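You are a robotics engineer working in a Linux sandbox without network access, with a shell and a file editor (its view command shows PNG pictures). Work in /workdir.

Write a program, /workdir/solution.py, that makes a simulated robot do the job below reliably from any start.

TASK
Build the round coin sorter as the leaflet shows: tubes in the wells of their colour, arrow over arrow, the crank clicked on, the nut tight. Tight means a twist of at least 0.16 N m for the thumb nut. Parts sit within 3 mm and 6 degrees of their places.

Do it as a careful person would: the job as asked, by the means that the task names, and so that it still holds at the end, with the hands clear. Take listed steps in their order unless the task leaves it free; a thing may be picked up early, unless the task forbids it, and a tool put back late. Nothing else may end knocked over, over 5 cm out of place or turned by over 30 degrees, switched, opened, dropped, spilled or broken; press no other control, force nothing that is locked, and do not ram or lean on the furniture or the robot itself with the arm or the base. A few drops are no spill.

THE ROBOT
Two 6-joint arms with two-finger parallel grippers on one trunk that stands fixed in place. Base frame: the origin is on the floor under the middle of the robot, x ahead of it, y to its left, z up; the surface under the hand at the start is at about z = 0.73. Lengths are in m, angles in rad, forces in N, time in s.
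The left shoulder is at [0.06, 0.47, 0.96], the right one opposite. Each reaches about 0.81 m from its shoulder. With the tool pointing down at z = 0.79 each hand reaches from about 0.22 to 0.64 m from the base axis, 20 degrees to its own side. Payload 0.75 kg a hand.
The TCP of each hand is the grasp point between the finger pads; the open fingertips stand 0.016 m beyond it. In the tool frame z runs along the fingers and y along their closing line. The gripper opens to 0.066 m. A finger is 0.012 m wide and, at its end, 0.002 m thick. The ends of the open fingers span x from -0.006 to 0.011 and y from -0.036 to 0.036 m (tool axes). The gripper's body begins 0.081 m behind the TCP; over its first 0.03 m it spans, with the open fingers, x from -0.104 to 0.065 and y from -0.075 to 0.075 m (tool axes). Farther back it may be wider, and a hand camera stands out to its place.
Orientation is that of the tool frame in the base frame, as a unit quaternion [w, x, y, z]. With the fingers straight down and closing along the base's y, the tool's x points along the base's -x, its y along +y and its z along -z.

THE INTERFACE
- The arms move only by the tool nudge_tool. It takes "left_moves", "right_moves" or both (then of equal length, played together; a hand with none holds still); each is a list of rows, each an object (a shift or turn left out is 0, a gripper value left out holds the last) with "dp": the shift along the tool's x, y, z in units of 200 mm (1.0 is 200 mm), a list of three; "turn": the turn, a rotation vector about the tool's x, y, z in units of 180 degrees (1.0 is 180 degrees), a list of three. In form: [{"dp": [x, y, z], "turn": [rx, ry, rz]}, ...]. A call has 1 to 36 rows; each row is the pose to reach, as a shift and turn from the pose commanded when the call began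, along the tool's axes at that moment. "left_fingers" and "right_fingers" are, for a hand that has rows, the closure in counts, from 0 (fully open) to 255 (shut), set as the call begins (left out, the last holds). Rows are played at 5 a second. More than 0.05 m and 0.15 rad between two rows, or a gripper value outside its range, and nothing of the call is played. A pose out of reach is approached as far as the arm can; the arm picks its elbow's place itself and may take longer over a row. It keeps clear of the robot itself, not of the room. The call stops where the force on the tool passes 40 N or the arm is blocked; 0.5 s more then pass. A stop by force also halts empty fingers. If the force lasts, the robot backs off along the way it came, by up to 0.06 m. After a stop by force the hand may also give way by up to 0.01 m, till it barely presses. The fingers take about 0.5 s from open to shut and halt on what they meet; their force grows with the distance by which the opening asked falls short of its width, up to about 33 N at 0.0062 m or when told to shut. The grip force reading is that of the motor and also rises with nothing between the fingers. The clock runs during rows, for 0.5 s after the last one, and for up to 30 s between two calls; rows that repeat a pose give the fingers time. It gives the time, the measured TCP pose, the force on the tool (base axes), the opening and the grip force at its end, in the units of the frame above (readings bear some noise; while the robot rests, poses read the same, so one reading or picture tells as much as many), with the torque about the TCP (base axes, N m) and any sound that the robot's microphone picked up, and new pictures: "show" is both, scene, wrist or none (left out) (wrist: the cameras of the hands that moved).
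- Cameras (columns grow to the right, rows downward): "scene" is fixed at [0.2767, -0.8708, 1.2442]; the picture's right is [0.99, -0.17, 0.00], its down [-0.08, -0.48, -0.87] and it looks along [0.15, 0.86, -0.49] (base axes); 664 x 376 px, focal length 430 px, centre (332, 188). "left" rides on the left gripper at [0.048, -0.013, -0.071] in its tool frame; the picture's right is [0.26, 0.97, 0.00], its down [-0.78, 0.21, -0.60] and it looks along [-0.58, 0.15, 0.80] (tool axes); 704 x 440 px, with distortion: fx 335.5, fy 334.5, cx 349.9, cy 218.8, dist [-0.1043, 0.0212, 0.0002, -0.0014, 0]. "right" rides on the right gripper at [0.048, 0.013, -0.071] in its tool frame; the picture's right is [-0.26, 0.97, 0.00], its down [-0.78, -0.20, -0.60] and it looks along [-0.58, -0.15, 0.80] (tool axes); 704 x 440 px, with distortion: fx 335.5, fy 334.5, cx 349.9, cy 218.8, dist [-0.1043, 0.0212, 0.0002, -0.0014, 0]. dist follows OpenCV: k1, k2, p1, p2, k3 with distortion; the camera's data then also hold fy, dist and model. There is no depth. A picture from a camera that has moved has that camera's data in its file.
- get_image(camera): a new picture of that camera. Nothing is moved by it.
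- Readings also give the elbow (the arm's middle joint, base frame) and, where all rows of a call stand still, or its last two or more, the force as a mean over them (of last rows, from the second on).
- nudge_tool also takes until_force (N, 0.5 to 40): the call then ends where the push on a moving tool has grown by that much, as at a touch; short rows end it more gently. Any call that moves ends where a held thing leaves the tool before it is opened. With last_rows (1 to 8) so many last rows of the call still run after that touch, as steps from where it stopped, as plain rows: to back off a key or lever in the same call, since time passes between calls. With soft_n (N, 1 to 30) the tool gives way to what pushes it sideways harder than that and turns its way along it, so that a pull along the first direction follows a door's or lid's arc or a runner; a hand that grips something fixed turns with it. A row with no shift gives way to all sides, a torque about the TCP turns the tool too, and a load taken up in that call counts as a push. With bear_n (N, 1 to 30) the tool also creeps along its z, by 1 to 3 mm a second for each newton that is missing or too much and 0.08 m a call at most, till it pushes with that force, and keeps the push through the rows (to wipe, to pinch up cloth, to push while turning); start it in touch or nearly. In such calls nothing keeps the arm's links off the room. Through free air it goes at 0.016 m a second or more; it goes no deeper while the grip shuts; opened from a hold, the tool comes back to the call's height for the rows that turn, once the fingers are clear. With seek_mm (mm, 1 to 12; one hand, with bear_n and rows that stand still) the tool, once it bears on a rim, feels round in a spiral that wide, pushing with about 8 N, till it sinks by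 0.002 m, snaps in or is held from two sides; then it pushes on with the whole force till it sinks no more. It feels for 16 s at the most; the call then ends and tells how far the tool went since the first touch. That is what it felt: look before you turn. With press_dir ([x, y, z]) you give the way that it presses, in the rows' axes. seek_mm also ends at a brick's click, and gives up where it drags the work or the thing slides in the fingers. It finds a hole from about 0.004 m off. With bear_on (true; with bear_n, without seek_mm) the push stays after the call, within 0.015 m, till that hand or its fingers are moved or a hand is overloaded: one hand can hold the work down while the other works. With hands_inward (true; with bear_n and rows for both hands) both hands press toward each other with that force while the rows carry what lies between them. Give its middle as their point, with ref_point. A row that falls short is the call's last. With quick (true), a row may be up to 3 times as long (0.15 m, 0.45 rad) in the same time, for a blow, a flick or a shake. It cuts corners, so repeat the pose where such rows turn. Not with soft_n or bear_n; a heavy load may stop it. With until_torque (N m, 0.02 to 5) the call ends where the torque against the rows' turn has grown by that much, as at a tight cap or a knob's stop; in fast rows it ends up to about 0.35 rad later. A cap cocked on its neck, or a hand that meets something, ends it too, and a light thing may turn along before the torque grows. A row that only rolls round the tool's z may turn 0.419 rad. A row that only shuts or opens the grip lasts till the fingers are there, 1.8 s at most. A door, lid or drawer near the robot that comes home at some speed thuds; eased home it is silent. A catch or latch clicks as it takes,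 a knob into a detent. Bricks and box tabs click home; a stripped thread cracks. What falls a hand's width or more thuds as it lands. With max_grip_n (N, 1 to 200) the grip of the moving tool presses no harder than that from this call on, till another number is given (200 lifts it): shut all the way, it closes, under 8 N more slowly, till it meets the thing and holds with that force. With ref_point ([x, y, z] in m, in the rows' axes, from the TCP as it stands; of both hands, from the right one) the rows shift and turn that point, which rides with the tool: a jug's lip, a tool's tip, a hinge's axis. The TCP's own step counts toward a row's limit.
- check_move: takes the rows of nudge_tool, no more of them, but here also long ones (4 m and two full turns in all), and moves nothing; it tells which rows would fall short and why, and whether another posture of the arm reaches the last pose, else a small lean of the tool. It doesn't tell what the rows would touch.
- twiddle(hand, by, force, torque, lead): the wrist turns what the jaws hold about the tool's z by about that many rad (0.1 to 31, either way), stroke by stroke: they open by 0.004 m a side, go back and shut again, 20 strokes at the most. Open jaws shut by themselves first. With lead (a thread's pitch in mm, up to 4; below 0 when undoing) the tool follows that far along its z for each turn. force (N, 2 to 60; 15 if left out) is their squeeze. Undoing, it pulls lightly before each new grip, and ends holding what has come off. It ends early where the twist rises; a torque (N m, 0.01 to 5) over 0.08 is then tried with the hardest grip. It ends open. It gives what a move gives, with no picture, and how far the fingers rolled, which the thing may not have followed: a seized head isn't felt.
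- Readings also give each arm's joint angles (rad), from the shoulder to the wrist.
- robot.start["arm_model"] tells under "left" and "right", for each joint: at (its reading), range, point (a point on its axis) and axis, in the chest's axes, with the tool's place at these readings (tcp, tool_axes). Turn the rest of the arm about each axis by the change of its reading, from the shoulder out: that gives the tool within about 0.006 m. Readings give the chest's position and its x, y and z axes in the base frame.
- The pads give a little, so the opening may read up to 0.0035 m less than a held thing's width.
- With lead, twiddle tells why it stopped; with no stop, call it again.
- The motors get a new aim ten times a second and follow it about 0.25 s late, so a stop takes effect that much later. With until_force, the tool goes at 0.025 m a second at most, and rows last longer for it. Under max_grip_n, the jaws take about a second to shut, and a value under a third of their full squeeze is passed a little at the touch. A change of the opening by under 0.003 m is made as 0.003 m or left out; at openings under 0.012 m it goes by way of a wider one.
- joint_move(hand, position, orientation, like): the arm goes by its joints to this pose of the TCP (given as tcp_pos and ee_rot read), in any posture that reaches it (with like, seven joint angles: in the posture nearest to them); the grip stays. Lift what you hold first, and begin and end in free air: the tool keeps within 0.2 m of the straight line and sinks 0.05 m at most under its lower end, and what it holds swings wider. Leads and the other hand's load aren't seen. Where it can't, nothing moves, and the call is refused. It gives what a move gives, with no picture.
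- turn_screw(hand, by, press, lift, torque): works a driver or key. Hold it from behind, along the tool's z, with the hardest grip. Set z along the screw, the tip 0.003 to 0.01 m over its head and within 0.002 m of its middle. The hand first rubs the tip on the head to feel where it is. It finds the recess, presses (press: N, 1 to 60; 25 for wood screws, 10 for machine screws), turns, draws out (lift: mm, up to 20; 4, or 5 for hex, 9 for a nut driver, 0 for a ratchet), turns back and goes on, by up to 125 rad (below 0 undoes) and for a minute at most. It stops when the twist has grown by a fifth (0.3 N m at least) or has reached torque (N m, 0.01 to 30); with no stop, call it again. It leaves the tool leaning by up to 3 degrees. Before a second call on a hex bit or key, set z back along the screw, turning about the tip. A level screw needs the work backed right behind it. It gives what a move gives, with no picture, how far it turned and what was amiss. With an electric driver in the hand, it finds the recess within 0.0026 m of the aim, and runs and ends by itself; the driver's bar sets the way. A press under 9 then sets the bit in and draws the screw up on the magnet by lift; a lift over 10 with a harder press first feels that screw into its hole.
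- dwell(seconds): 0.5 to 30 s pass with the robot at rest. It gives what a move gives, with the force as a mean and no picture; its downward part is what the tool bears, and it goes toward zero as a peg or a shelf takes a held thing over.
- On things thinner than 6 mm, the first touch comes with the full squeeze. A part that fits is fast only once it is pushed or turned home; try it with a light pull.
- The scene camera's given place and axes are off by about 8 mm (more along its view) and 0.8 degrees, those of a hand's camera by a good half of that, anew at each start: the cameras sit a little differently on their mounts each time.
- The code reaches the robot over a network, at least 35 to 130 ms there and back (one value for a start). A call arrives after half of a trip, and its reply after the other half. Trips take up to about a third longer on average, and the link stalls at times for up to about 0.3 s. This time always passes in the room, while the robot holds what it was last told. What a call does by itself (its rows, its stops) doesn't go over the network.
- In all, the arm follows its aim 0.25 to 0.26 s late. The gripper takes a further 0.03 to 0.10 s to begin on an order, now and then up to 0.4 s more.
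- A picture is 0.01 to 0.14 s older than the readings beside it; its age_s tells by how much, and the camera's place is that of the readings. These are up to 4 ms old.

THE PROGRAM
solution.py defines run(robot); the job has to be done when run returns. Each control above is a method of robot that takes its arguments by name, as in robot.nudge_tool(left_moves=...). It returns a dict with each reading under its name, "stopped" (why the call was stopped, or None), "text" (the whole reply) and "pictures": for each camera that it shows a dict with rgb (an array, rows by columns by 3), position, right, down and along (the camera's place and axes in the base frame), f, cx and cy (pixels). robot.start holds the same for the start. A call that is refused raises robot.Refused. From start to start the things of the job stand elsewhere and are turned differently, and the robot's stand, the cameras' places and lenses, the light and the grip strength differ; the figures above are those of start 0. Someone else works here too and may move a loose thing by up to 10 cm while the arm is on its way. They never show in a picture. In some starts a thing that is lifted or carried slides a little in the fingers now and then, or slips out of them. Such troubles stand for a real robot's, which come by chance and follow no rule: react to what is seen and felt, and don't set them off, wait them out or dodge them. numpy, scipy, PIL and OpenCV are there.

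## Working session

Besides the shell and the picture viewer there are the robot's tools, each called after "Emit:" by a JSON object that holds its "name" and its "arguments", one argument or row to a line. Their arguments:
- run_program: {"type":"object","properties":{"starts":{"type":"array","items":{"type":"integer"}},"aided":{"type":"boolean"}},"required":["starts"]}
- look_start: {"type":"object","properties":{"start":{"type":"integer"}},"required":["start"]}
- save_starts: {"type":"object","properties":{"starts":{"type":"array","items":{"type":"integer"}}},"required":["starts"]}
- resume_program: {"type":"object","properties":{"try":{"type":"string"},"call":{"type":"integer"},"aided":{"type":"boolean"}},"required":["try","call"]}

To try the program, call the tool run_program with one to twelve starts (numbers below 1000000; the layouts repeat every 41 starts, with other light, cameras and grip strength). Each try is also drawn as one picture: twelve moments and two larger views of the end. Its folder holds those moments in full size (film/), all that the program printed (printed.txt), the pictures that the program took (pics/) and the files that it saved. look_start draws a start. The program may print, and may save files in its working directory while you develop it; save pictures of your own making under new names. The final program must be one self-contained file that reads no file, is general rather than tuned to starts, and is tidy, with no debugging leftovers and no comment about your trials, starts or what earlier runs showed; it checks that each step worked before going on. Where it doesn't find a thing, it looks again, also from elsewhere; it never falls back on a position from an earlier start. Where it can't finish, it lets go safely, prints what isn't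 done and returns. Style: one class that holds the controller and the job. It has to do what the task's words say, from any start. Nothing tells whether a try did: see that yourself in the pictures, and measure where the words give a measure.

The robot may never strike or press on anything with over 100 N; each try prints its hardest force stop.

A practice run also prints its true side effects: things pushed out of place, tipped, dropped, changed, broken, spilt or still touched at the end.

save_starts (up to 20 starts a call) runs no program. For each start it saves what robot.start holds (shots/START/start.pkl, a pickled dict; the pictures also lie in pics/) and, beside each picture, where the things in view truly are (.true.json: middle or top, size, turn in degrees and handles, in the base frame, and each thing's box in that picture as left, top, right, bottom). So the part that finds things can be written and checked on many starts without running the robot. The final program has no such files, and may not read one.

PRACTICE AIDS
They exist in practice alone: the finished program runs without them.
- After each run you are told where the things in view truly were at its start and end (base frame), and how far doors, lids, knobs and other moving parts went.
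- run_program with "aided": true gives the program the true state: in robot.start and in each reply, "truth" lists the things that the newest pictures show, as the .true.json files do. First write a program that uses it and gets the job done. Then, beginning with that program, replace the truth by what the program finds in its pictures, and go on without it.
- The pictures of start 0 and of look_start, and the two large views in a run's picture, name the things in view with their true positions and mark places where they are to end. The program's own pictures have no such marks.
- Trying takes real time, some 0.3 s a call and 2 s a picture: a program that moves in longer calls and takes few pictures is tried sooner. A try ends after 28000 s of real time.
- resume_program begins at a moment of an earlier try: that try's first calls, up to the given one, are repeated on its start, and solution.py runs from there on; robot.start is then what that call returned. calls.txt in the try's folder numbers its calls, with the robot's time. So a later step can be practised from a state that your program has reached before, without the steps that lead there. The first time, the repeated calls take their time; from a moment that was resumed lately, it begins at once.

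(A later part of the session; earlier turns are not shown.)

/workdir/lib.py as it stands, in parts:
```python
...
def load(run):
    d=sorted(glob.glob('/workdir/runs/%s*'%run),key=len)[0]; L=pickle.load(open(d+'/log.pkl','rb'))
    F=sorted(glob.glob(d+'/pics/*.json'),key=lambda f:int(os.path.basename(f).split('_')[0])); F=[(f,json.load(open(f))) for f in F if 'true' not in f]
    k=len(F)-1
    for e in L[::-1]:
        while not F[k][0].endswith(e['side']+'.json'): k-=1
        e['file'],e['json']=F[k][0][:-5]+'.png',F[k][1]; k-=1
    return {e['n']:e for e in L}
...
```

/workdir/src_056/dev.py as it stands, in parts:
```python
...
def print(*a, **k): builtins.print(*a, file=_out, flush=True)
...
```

View /workdir/v/m23.png

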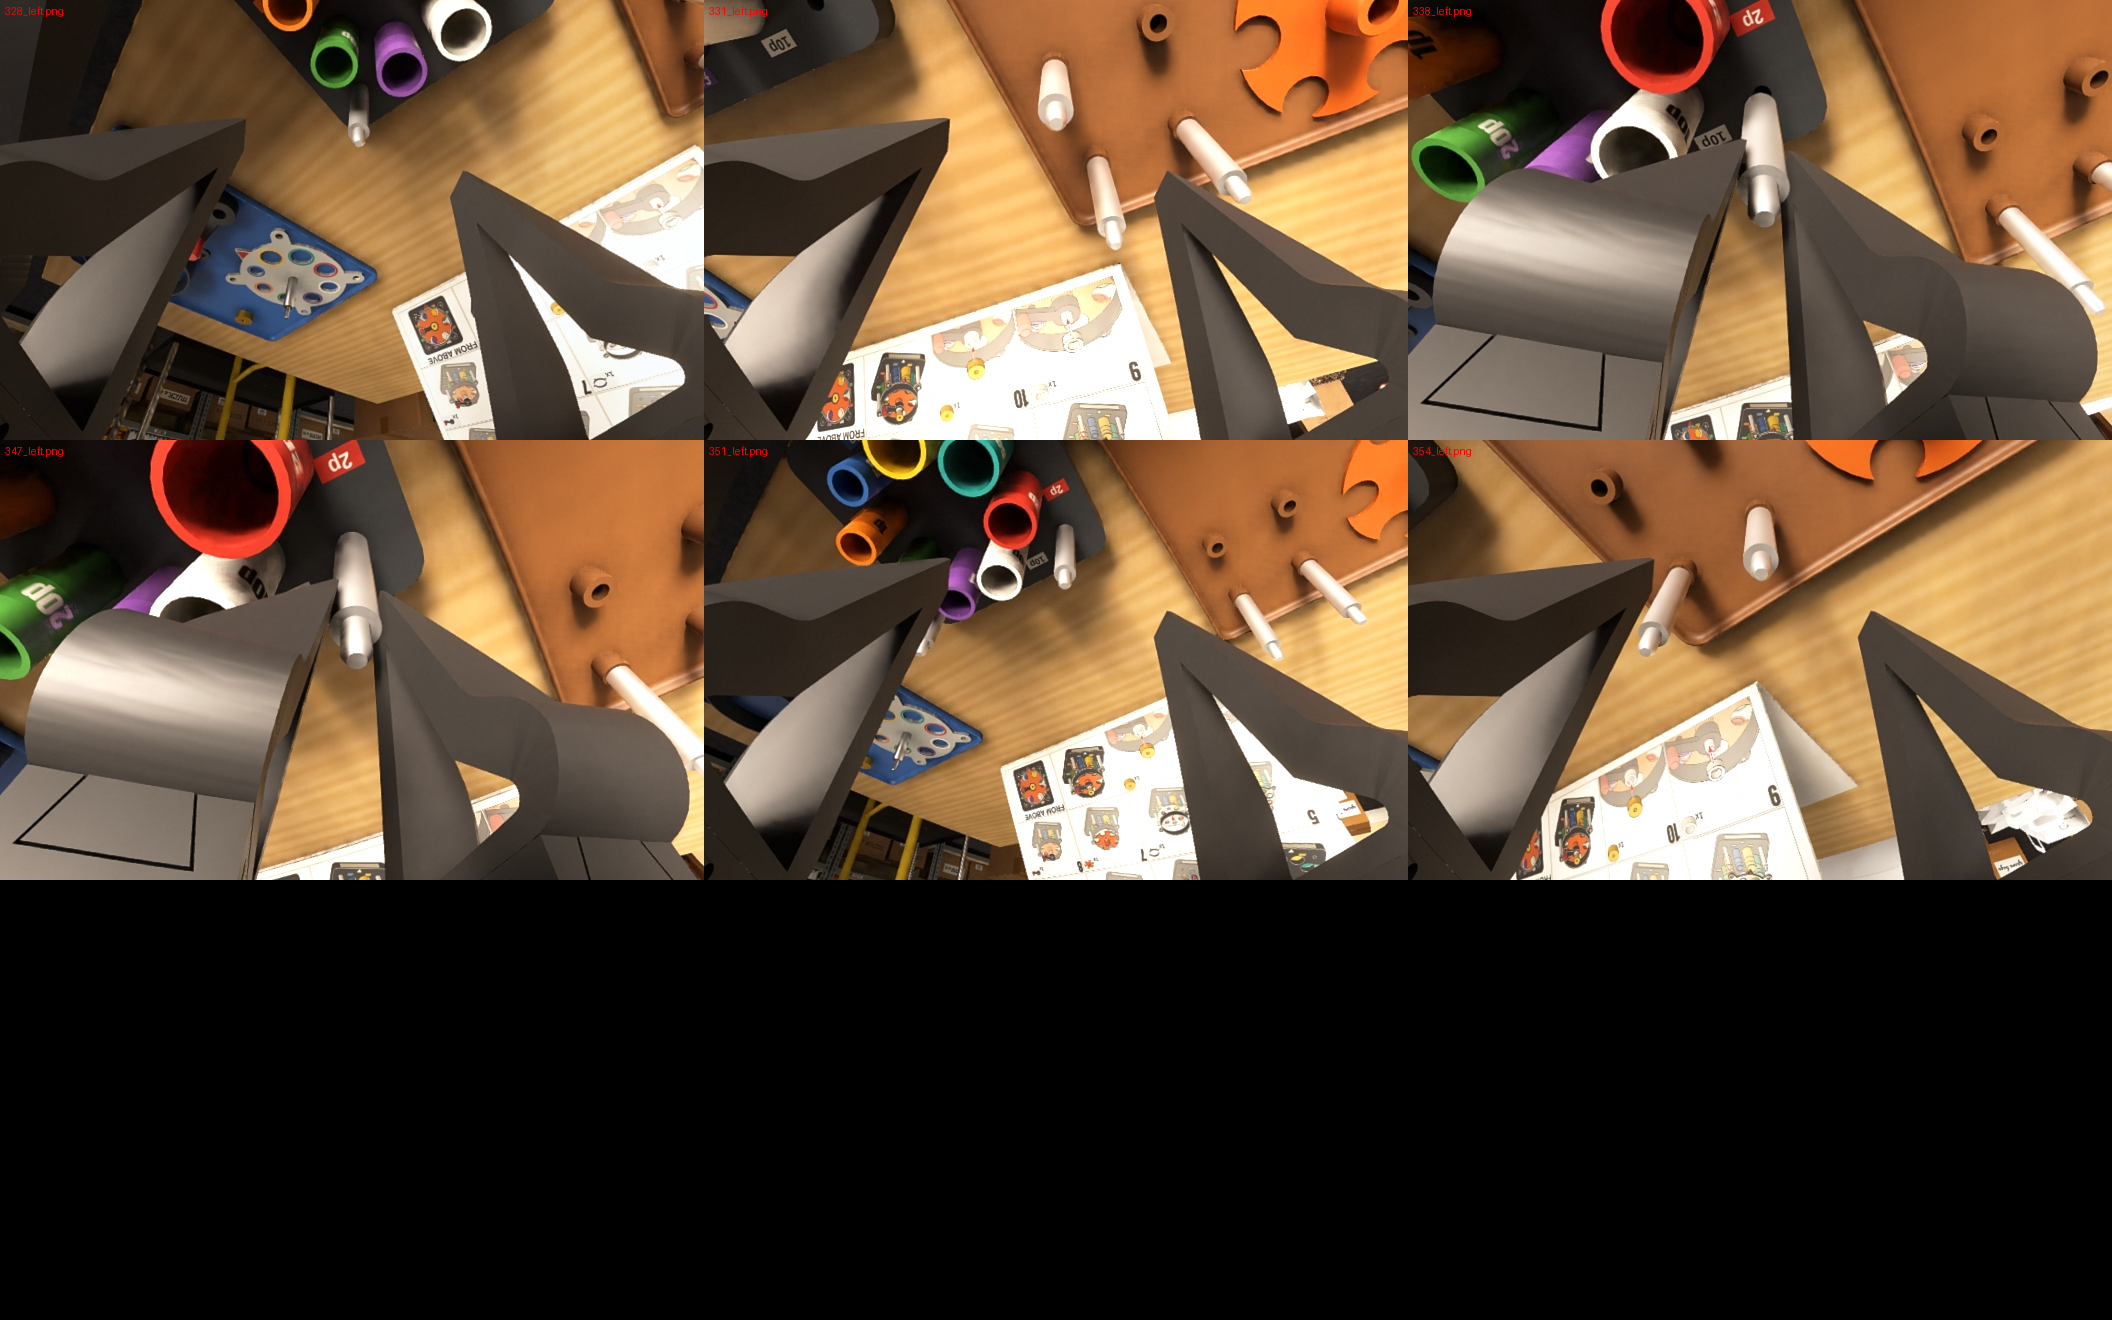

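```bash
cd /workdir && python3 - <<'E'
from PIL import Image, ImageDraw
import glob,os
fs=[f for f in sorted(glob.glob('runs/056_start23/pics/*.png')) if 377<=int(os.path.basename(f)[:3])<=425]
print(fs)
W,H=704,440
m=Image.new('RGB',(W*3,H*3))
for i,f in enumerate(fs[:9]):
    im=Image.open(f).convert('RGB'); ImageDraw.Draw(im).text((5,5),os.path.basename(f),fill=(255,0,0))
    m.paste(im,((i%3)*W,(i//3)*H))
m.save('v/m23.png')
E
cat runs/056_start23/pics/379_left.json; cut -c1-200 runs/056_start23/calls.txt | head -5
```

```text
['runs/056_start23/pics/377_left.png', 'runs/056_start23/pics/379_left.png', 'runs/056_start23/pics/388_left.png', 'runs/056_start23/pics/398_left.png', 'runs/056_start23/pics/403_left.png', 'runs/056_start23/pics/405_left.png', 'runs/056_start23/pics/407_left.png', 'runs/056_start23/pics/409_left.png', 'runs/056_start23/pics/411_left.png', 'runs/056_start23/pics/413_left.png', 'runs/056_start23/pics/415_left.png', 'runs/056_start23/pics/418_right.png', 'runs/056_start23/pics/422_left.png', 'runs/056_start23/pics/425_right.png']
{"position": [0.48, 0.1636, 0.9375], "right": [0.5494, 0.8349, 0.0348], "down": [0.6611, -0.4598, 0.5928], "along": [0.511, -0.3026, -0.8046], "f": 335.5, "cx": 349.9, "cy": 218.8, "fy": 334.5, "dist": [-0.1043, 0.0212, 0.0002, -0.0014, 0], "model": "radial", "age_s": 0.022}1 0.8 s joint_move
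2 1.6 s joint_move
3 4.7 s nudge_tool
4 8.1 s nudge_tool
5 8.2 s get_image
```

View /workdir/v/m23.png

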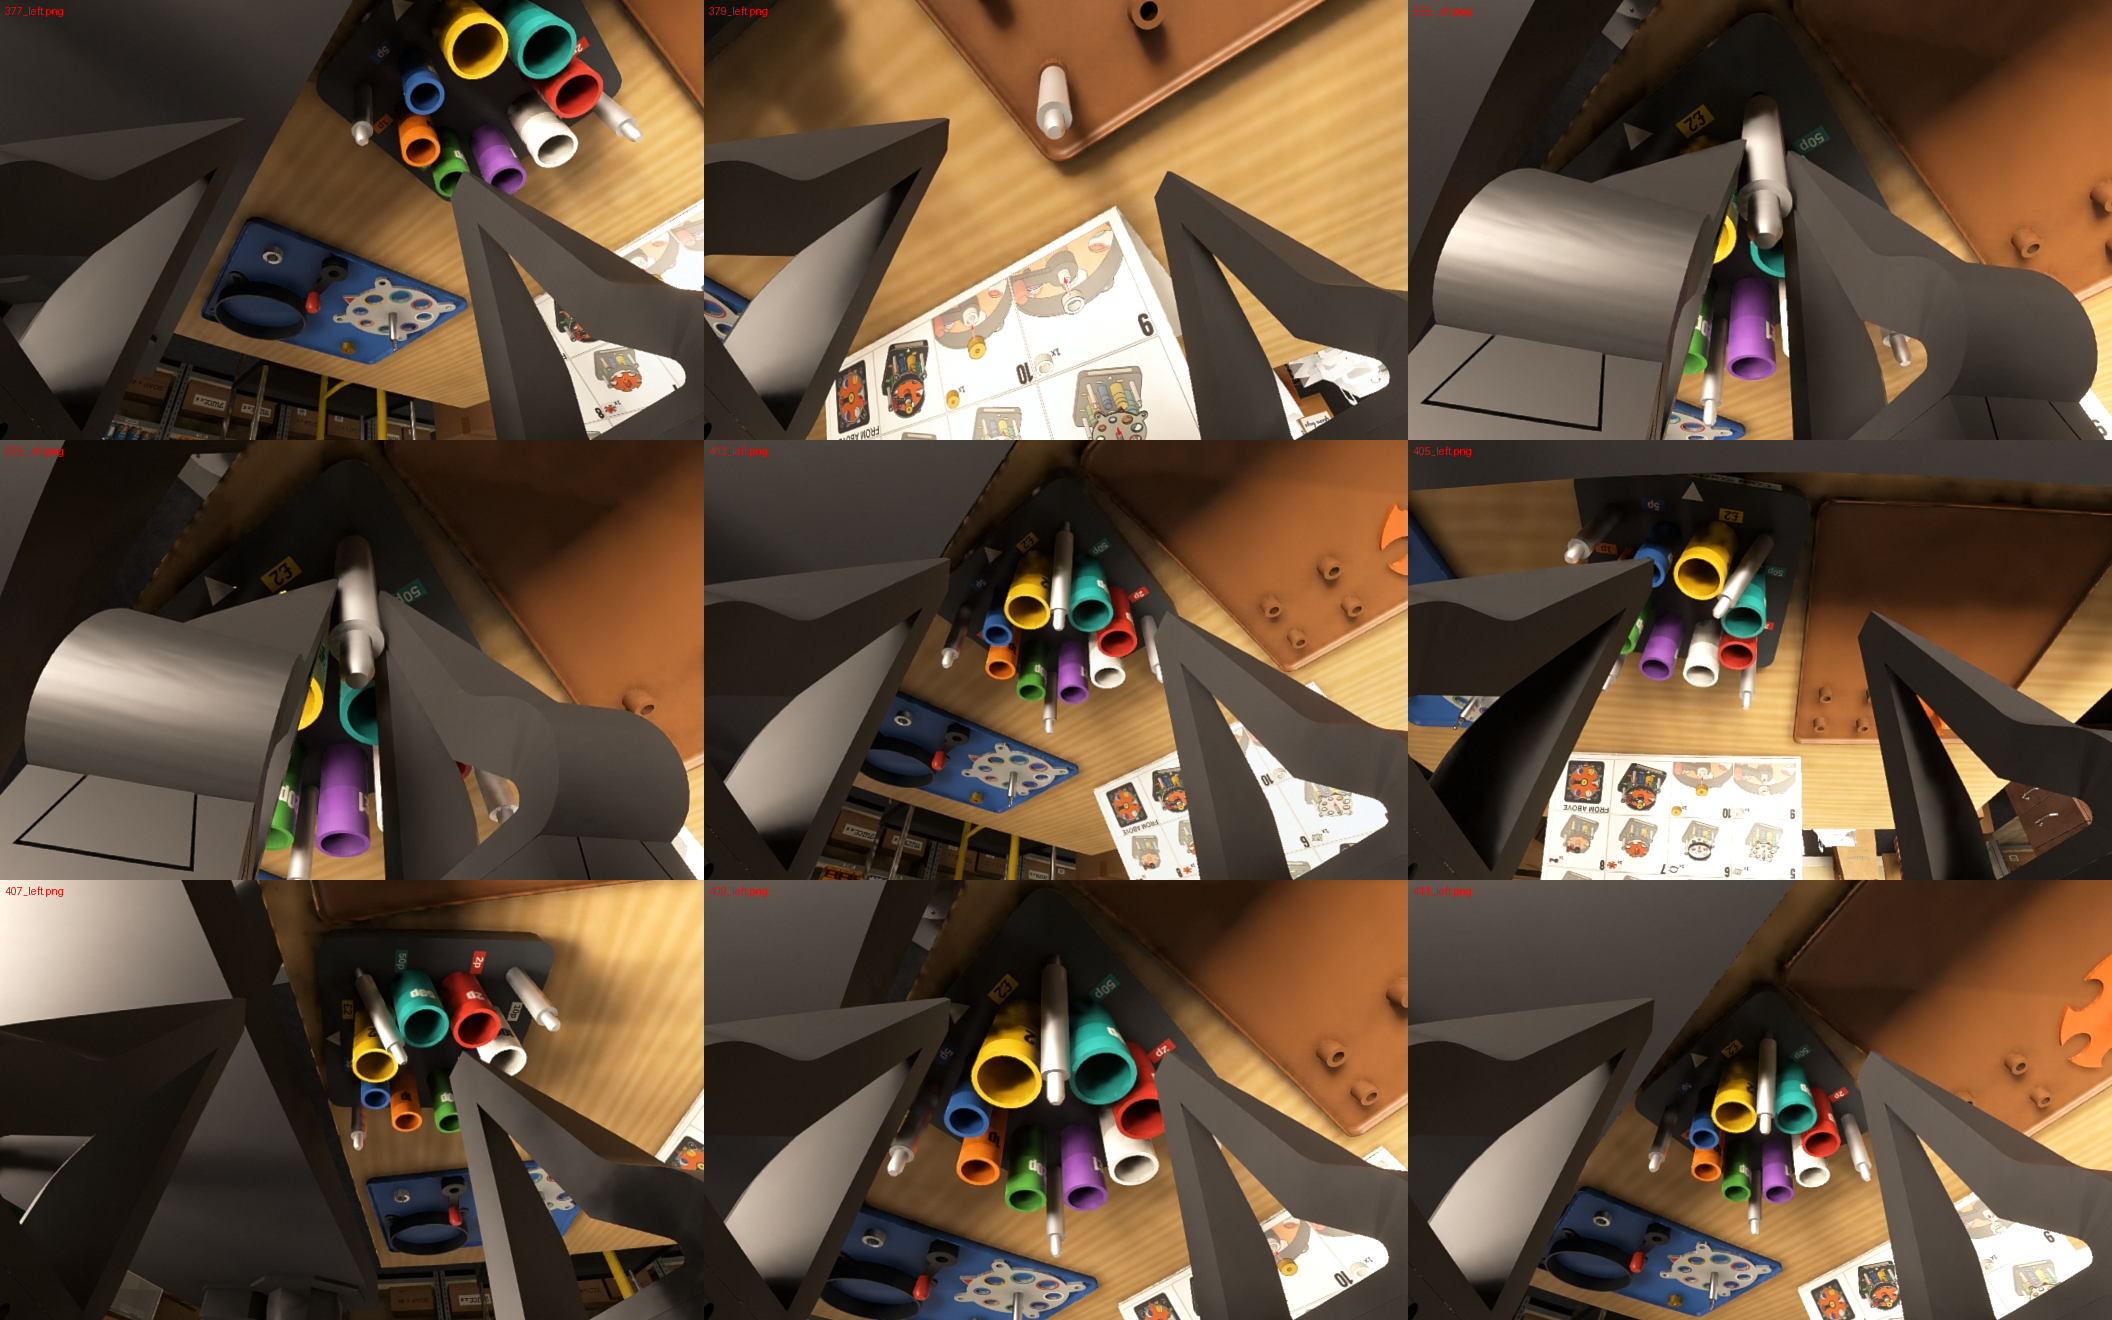

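```bash
cd /workdir && for n in 315 324 338 347 366 372 388 398; do echo -n "$n "; python3 -c "
import json;d=json.load(open('runs/056_start23/pics/${n}_left.json'));print(d['position'],d['along'],d['right'])"; done; cat src/b_vision.py
```

```text
315 [0.2949, -0.0404, 0.9007] [0.6149, -0.4204, -0.6672] [0.5419, 0.8399, -0.0298]
324 [0.2944, -0.0396, 0.8727] [0.6159, -0.4119, -0.6716] [0.5386, 0.8423, -0.0226]
338 [0.3269, 0.0703, 0.9104] [0.5159, -0.3037, -0.801] [0.5358, 0.844, 0.0251]
347 [0.3269, 0.07, 0.8881] [0.5231, -0.2978, -0.7985] [0.537, 0.8428, 0.0374]
366 [0.1893, -0.0261, 0.9078] [0.4607, -0.3899, -0.7973] [0.6723, 0.7398, 0.0268]
372 [0.1869, -0.0234, 0.8798] [0.4662, -0.4001, -0.789] [0.675, 0.7375, 0.0249]
388 [0.2075, 0.0989, 0.9102] [0.4563, -0.3871, -0.8013] [0.6754, 0.7368, 0.0286]
398 [0.2151, 0.0947, 0.8983] [0.4129, -0.3587, -0.8371] [0.6823, 0.7307, 0.0235]


# ---------------------------------------------------------------- vision

# Convex pieces that cover a finger, in tool axes and mm; y counts outward from its pad.
FINGER_HULLS = (
    [(8, 0, 16), (8, 2, 16), (-2, 0, 16), (-2, 2, 16), (15, 18, -20), (-10, 18, -20),
     (20, 4, -65), (-17, 4, -65), (20, 30, -50), (-17, 30, -65)],
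    [(x, y, z) for y in (5, 27)
     for x, z in ((15, -25), (24, -39), (28.5, -48), (29, -54), (25, -68), (-10, -68))])
# How many pixels away a fit seeks edges, round by round, from a good guess and from a poor one.
NEAR, FAR = (6, 4, 3, 2, 2), (10, 7, 5, 3, 2, 2)


def camera_pose(picture):
    axes = np.array([picture['right'], picture['down'], picture['along']]).T
    return frame(picture['position'], Rotation.from_matrix(axes).as_matrix())


def pixels(view, points):
    """Where points given in the camera's axes show in the picture."""
    depth = np.maximum(points[..., 2], 1e-3)
    x, y = points[..., 0] / depth, points[..., 1] / depth
    r2 = np.minimum(x * x + y * y, 4)
    fx, fy, cx, cy, k1, k2, p1, p2, k3 = view.lens
    gain = 1 + r2 * (k1 + r2 * (k2 + r2 * k3))
    return np.stack([(x * gain + 2 * p1 * x * y + p2 * (r2 + 2 * x * x)) * fx + cx,
                     (y * gain + p1 * (r2 + 2 * y * y) + 2 * p2 * x * y) * fy + cy], -1)


def sample(image, uv, mode=cv2.INTER_LINEAR):
    rows = np.ascontiguousarray(uv, np.float32).reshape(len(uv), -1, 2)
    values = [cv2.remap(image, rows[i:i + 30000], None, mode) for i in range(0, len(rows), 30000)]
    return np.concatenate(values).reshape(uv.shape[:-1] + image.shape[2:])


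def make_view(picture, tool, mount, opening, gains, margin):
    """A picture with its camera's pose, and the part of it that the fingers leave free."""
    image = cv2.GaussianBlur(picture['rgb'].astype(np.float32), (0, 0), 0.7) * np.float32(gains)
    lens = [picture['f'], picture['fy'], picture['cx'] - 0.5, picture['cy'] - 0.5, *picture['dist']]
    view = Record(image=image, white=255 * gains, lens=[float(v) for v in lens], tool=tool,
                  camera=tool @ mount, fields={})
    free = np.zeros(image.shape[:2], np.uint8)
    free[2:-2, 2:-2] = 1
    for side in (-1, 1):
        for hull in FINGER_HULLS:
            corners = (np.array(hull) * MM + [0, opening / 2, 0]) * [1, side, 1]
            points = np.linspace(corners[:, None], corners[None], 5).reshape(-1, 3)
            points = carry(inverse(mount), points)
            points = points[points[:, 2] > 0.3 * np.hypot(points[:, 0], points[:, 1])]
            hull = cv2.convexHull(pixels(view, points).astype(np.int32))
            cv2.fillConvexPoly(free, hull, 0)
            cv2.polylines(free, [hull], True, 0, 2 * margin)
    view.free = free
    return view


def edge_field(view, blur):
    """The directions of the picture's edges (as doubled angles), spread over `blur` pixels."""
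    if blur not in view.fields:
        root = 16 * np.sqrt(view.image + 8)
        gx, gy = cv2.Sobel(root, -1, 1, 0) / 8, cv2.Sobel(root, -1, 0, 1) / 8
        field = np.dstack([(gx * gx - gy * gy).sum(2), 2 * (gx * gy).sum(2)])
        field *= (view.free / (np.linalg.norm(field, axis=2) + 40))[..., None]
        view.fields[blur] = cv2.GaussianBlur(field, (0, 0), blur)
    return view.fields[blur]


def hidden_by(solid, points, eye, margin):
    """Which points the cylinder, grown by `margin`, hides from the eye (all in its own axes)."""
    ray, start = eye - points, points[:, :2] - solid.centre
    a = (ray[:, :2] ** 2).sum(1) + 1e-12
    b = (start * ray[:, :2]).sum(1)
    chord = np.sqrt(np.maximum(b * b - a * ((start ** 2).sum(1) - (solid.radius + margin) ** 2), 0))
    levels = np.sort((np.array([[solid.low + 0.2 * MM], [solid.high - 0.2 * MM]]) - points[:, 2])
                     / (ray[:, 2] + 1e-12), axis=0)
    enter = np.maximum(np.maximum((-b - chord) / a, levels[0]), 0)
    leave = np.minimum(np.minimum((-b + chord) / a, levels[1]), 1)
    hidden = leave > enter
    for *centre, radius in solid.holes:
        ends = points[:, :2] + np.stack([enter, leave])[..., None] * ray[:, :2]
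        hidden &= np.linalg.norm(ends - centre, axis=2).max(0) > radius - margin
    return hidden


def contour(view, things, others=()):
    """The edges of things, given as (shape, pose), that neither they nor the others hide."""
    eye, samples, owners = view.camera[:3, 3], [], []
    for index, (form, pose) in enumerate(things):
        edges = [form.edges]
        for solid in form.solids:
            if solid.outlined:
                x, y = carry(inverse(pose), eye)[:2] - solid.centre
                spread = np.arccos(min(solid.radius / (np.hypot(x, y) + 1e-9), 1))
                for angle in np.arctan2(y, x) + np.array([-spread, spread]):
                    foot = solid.centre + polar(solid.radius, angle / DEG)
                    if spread > 0.1:
                        edges.append(line((*foot, solid.low), (*foot, solid.high), 2.5 * MM))
        edges = np.vstack(edges)
        samples.append(np.c_[carry(pose, edges[:, :3]), edges[:, 3:] @ pose[:3, :3].T])
        owners.append(np.full(len(edges), index))
    samples, owners = np.vstack(samples), np.concatenate(owners)
    keep = np.ones(len(samples), bool)
    for index, (form, pose) in enumerate([*things, *others]):
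        points, local_eye = carry(inverse(pose), samples[:, :3]), carry(inverse(pose), eye)
        margin = np.where(owners == index, -0.3 * MM, 0.8 * MM)
        for solid in form.solids:
            keep[keep] = ~hidden_by(solid, points[keep], local_eye, margin[keep])
    return samples[keep]


def trace(view, samples, placings):
    """Pixels and unit normals of edge samples under each of a stack of placings."""
    to_camera = (inverse(view.camera) @ placings).astype(samples.dtype)
    axes = to_camera[:, :3, :3].transpose(0, 2, 1)
    points = samples[:, :3] @ axes + to_camera[:, None, :3, 3]
    uv = pixels(view, points)
    along = pixels(view, points + 0.3 * MM * (samples[:, 3:] @ axes)) - uv
    along /= np.hypot(along[..., :1], along[..., 1:]) + 1e-9
    return uv, np.stack([along[..., 1], -along[..., 0]], -1)


def colour_match(view, form, poses):
    """How well, from 0 to 1, the picture has the part's colour where each pose would put it."""
    to_camera = inverse(view.camera) @ poses
    uv = pixels(view, form.painted @ to_camera[:, :3, :3].transpose(0, 2, 1)
                + to_camera[:, None, :3, 3])
    free = sample(view.free, uv, cv2.INTER_NEAREST)
    seen, likeness = sample(view.image, uv) + 6, 0
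    for exposure in (1, 1.6):
        wanted = np.minimum(exposure * form.colour, view.white) + 6
        hue = np.linalg.norm(seen / seen.sum(-1, keepdims=True) - wanted / wanted.sum(), axis=-1)
        light = np.log(seen.sum(-1) / wanted.sum())
        likeness = np.maximum(likeness, np.exp(-0.5 * (hue / 0.1) ** 2 - 0.5 * (light / 0.8) ** 2))
    return (likeness * free).sum(1) / np.maximum(free.sum(1), 0.25 * free.shape[1])


def contrast(view, form, found):
    """How much more of the part's colour a fit has than most places around it."""
    around = np.array([frame((*polar(30 * MM, a), 0)) @ found.pose for a in range(0, 360, 30)])
    return found.colour - np.percentile(colour_match(view, form, around), 75)


def placed(things, pose):
    return [(form, pose @ at) for form, at in things]


def best_poses(view, things, poses, spacing, count, others=()):
    """The few well separated poses of a stack that best fit the things' edges to the picture."""
    middle = poses[len(poses) // 2]
    samples = contour(view, placed(things, middle), others)
    if len(samples) < 8:
        return []
    samples = samples[np.linspace(0, len(samples) - 1, min(len(samples), 120)).astype(int)]
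    distance = np.linalg.norm(samples[:, :3] - view.camera[:3, 3], axis=1).mean()
    field = edge_field(view, round(float(np.clip(0.5 * spacing * view.lens[0] / distance, 1, 5))))
    scores = []
    for chunk in np.array_split(poses, len(poses) // 4000 + 1):
        uv, normal = trace(view, samples.astype(np.float32), chunk @ inverse(middle))
        nx, ny, edge = normal[..., 0], normal[..., 1], sample(field, uv)
        seen = sample(view.free, uv, cv2.INTER_NEAREST).sum(1)
        agreement = edge[..., 0] * (nx * nx - ny * ny) + edge[..., 1] * 2 * nx * ny
        scores.append(agreement.sum(1) / np.sqrt(np.maximum(seen, 10)))
    scores, best = np.concatenate(scores), []
    while len(best) < count and scores.max() > 0:
        best.append(poses[scores.argmax()])
        scores[np.linalg.norm(poses[:, :3, 3] - best[-1][:3, 3], axis=1) < 2.5 * spacing] = 0
    return best


def nearest_edges(view, uv, normal, reach):
    """How far along each normal the picture has an edge, and whether it has one at all."""
    steps = np.arange(-reach - 1, reach + 1.01, 0.5)
    path = uv[:, None] + steps[:, None] * normal[:, None]
    sideways = normal[:, None, ::-1] * [1, -1]
    left, mid, right = (sample(view.image, path + k * sideways) for k in (-1, 0, 1))
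    profile = (left + mid + right) / 3
    slope = np.linalg.norm(profile[:, 2:] - profile[:, :-2], axis=2)
    before, here, after = slope[:, :-2], slope[:, 1:-1], slope[:, 2:]
    across = np.linalg.norm(right - left, axis=2)[:, 2:-2] / 2
    peak = (here >= before) & (here > after) & (here > 1.7 * across) & (here > 2.5)
    peak &= sample(view.free, path[:, 2:-2], cv2.INTER_NEAREST) > 0
    merit = peak * np.sqrt(here) * np.exp(-0.5 * (steps[2:-2] / reach) ** 2)
    pick = (np.arange(len(uv)), merit.argmax(1))
    a, b, c = before[pick], here[pick], after[pick]
    return steps[2:-2][pick[1]] + 0.25 * (a - c) / np.minimum(a - 2 * b + c, -1e-6), peak[pick]


def fit(view, things, spread, others=(), reaches=NEAR, pivot=None):
    """Move things as one body until their edges lie on the picture's.

    `spread` tells how far they may plausibly shift, and turn about the pivot (six values). The
    result holds that step, the first thing's pose, the number of edge samples in view, and the
    share of them that the picture confirms.
    """
    first = things[0][1]
    origin = frame(first[:3, 3] if pivot is None else pivot)
    total, prior = np.zeros(6), np.diag(1 / np.square(spread))
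    result = Record(step=total, pose=first, seen=0, share=0.0, whole=0.0)
    for reach in reaches:
        pose = moved(origin, total)
        samples = contour(view, placed(things, pose @ inverse(origin)), others)
        if len(samples) < 8:
            break
        probes = [moved(origin, total + 1e-5 * e) @ inverse(pose) for e in np.eye(7, 6, -1)]
        uv, normal = trace(view, samples, np.array(probes))
        seen = sample(view.free, uv[0], cv2.INTER_NEAREST) > 0
        if seen.sum() < 8:
            break
        uv, normal = uv[:, seen], normal[0, seen]
        offset, found = nearest_edges(view, uv[0], normal, reach)
        jacobian = ((uv[1:] - uv[0]) * normal).sum(2).T / 1e-5
        step = np.zeros(6)
        for _ in range(6):
            miss = (offset - jacobian @ step) / max(0.5, reach / 3)
            weighted = jacobian.T * found / (1 + miss ** 2) ** 2 / 0.5 ** 2
            step = np.linalg.solve(weighted @ jacobian + prior, weighted @ offset - prior @ total)
        total = total + step
        confirmed = found & (np.abs(offset - jacobian @ step) < 0.9)
        result = Record(step=total, pose=moved(origin, total) @ inverse(origin) @ first,
                        seen=int(seen.sum()), share=confirmed.mean(), whole=seen.mean())
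    return result


def merit(found):
    return found.share * np.sqrt(found.seen * found.colour)


def sightings(view, form, centre, radius, yaws, spread, riders=(), count=3):
    """Fits of a part that rests near `centre`, the most convincing first.

    `riders` are the things that it carries, in its own axes; the last of them gives the colour.
    """
    things = [(form, np.eye(4)), *riders]
    top, on_top = things[-1]
    spacing = 3 * MM if radius > 30 * MM else 1.5 * MM
    x, y = np.mgrid[-radius:radius + 1e-6:spacing, -radius:radius + 1e-6:spacing].reshape(2, -1)
    spots = centre + np.c_[x, y, 0 * x]
    if form.period:
        spots, yaws = np.tile(spots, (len(yaws), 1)), np.repeat(yaws, len(spots))
    else:
        toward = view.camera[:3, 3] - spots
        yaws = np.arctan2(toward[:, 1], toward[:, 0])
    poses = np.tile(np.eye(4), (len(spots), 1, 1))
    poses[:, :3, 3] = spots
    poses[:, 0, 0] = poses[:, 1, 1] = np.cos(yaws)
    poses[:, 1, 0], poses[:, 0, 1] = np.sin(yaws), -np.sin(yaws)
    poses = poses @ form.rest
    poses = np.concatenate([chunk[colour_match(view, top, chunk @ on_top) > 0.3]
                            for chunk in np.array_split(poses, len(poses) // 4000 + 1)])
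    fits = []
    for pose in best_poses(view, things, poses, spacing, count) if len(poses) else ():
        found = fit(view, placed(things, pose), spread, reaches=(8, 6, 4, 3, 2, 2))
        found.colour = colour_match(view, top, found.pose[None] @ on_top)[0]
        fits.append(found)
    return sorted(fits, key=merit, reverse=True)
```

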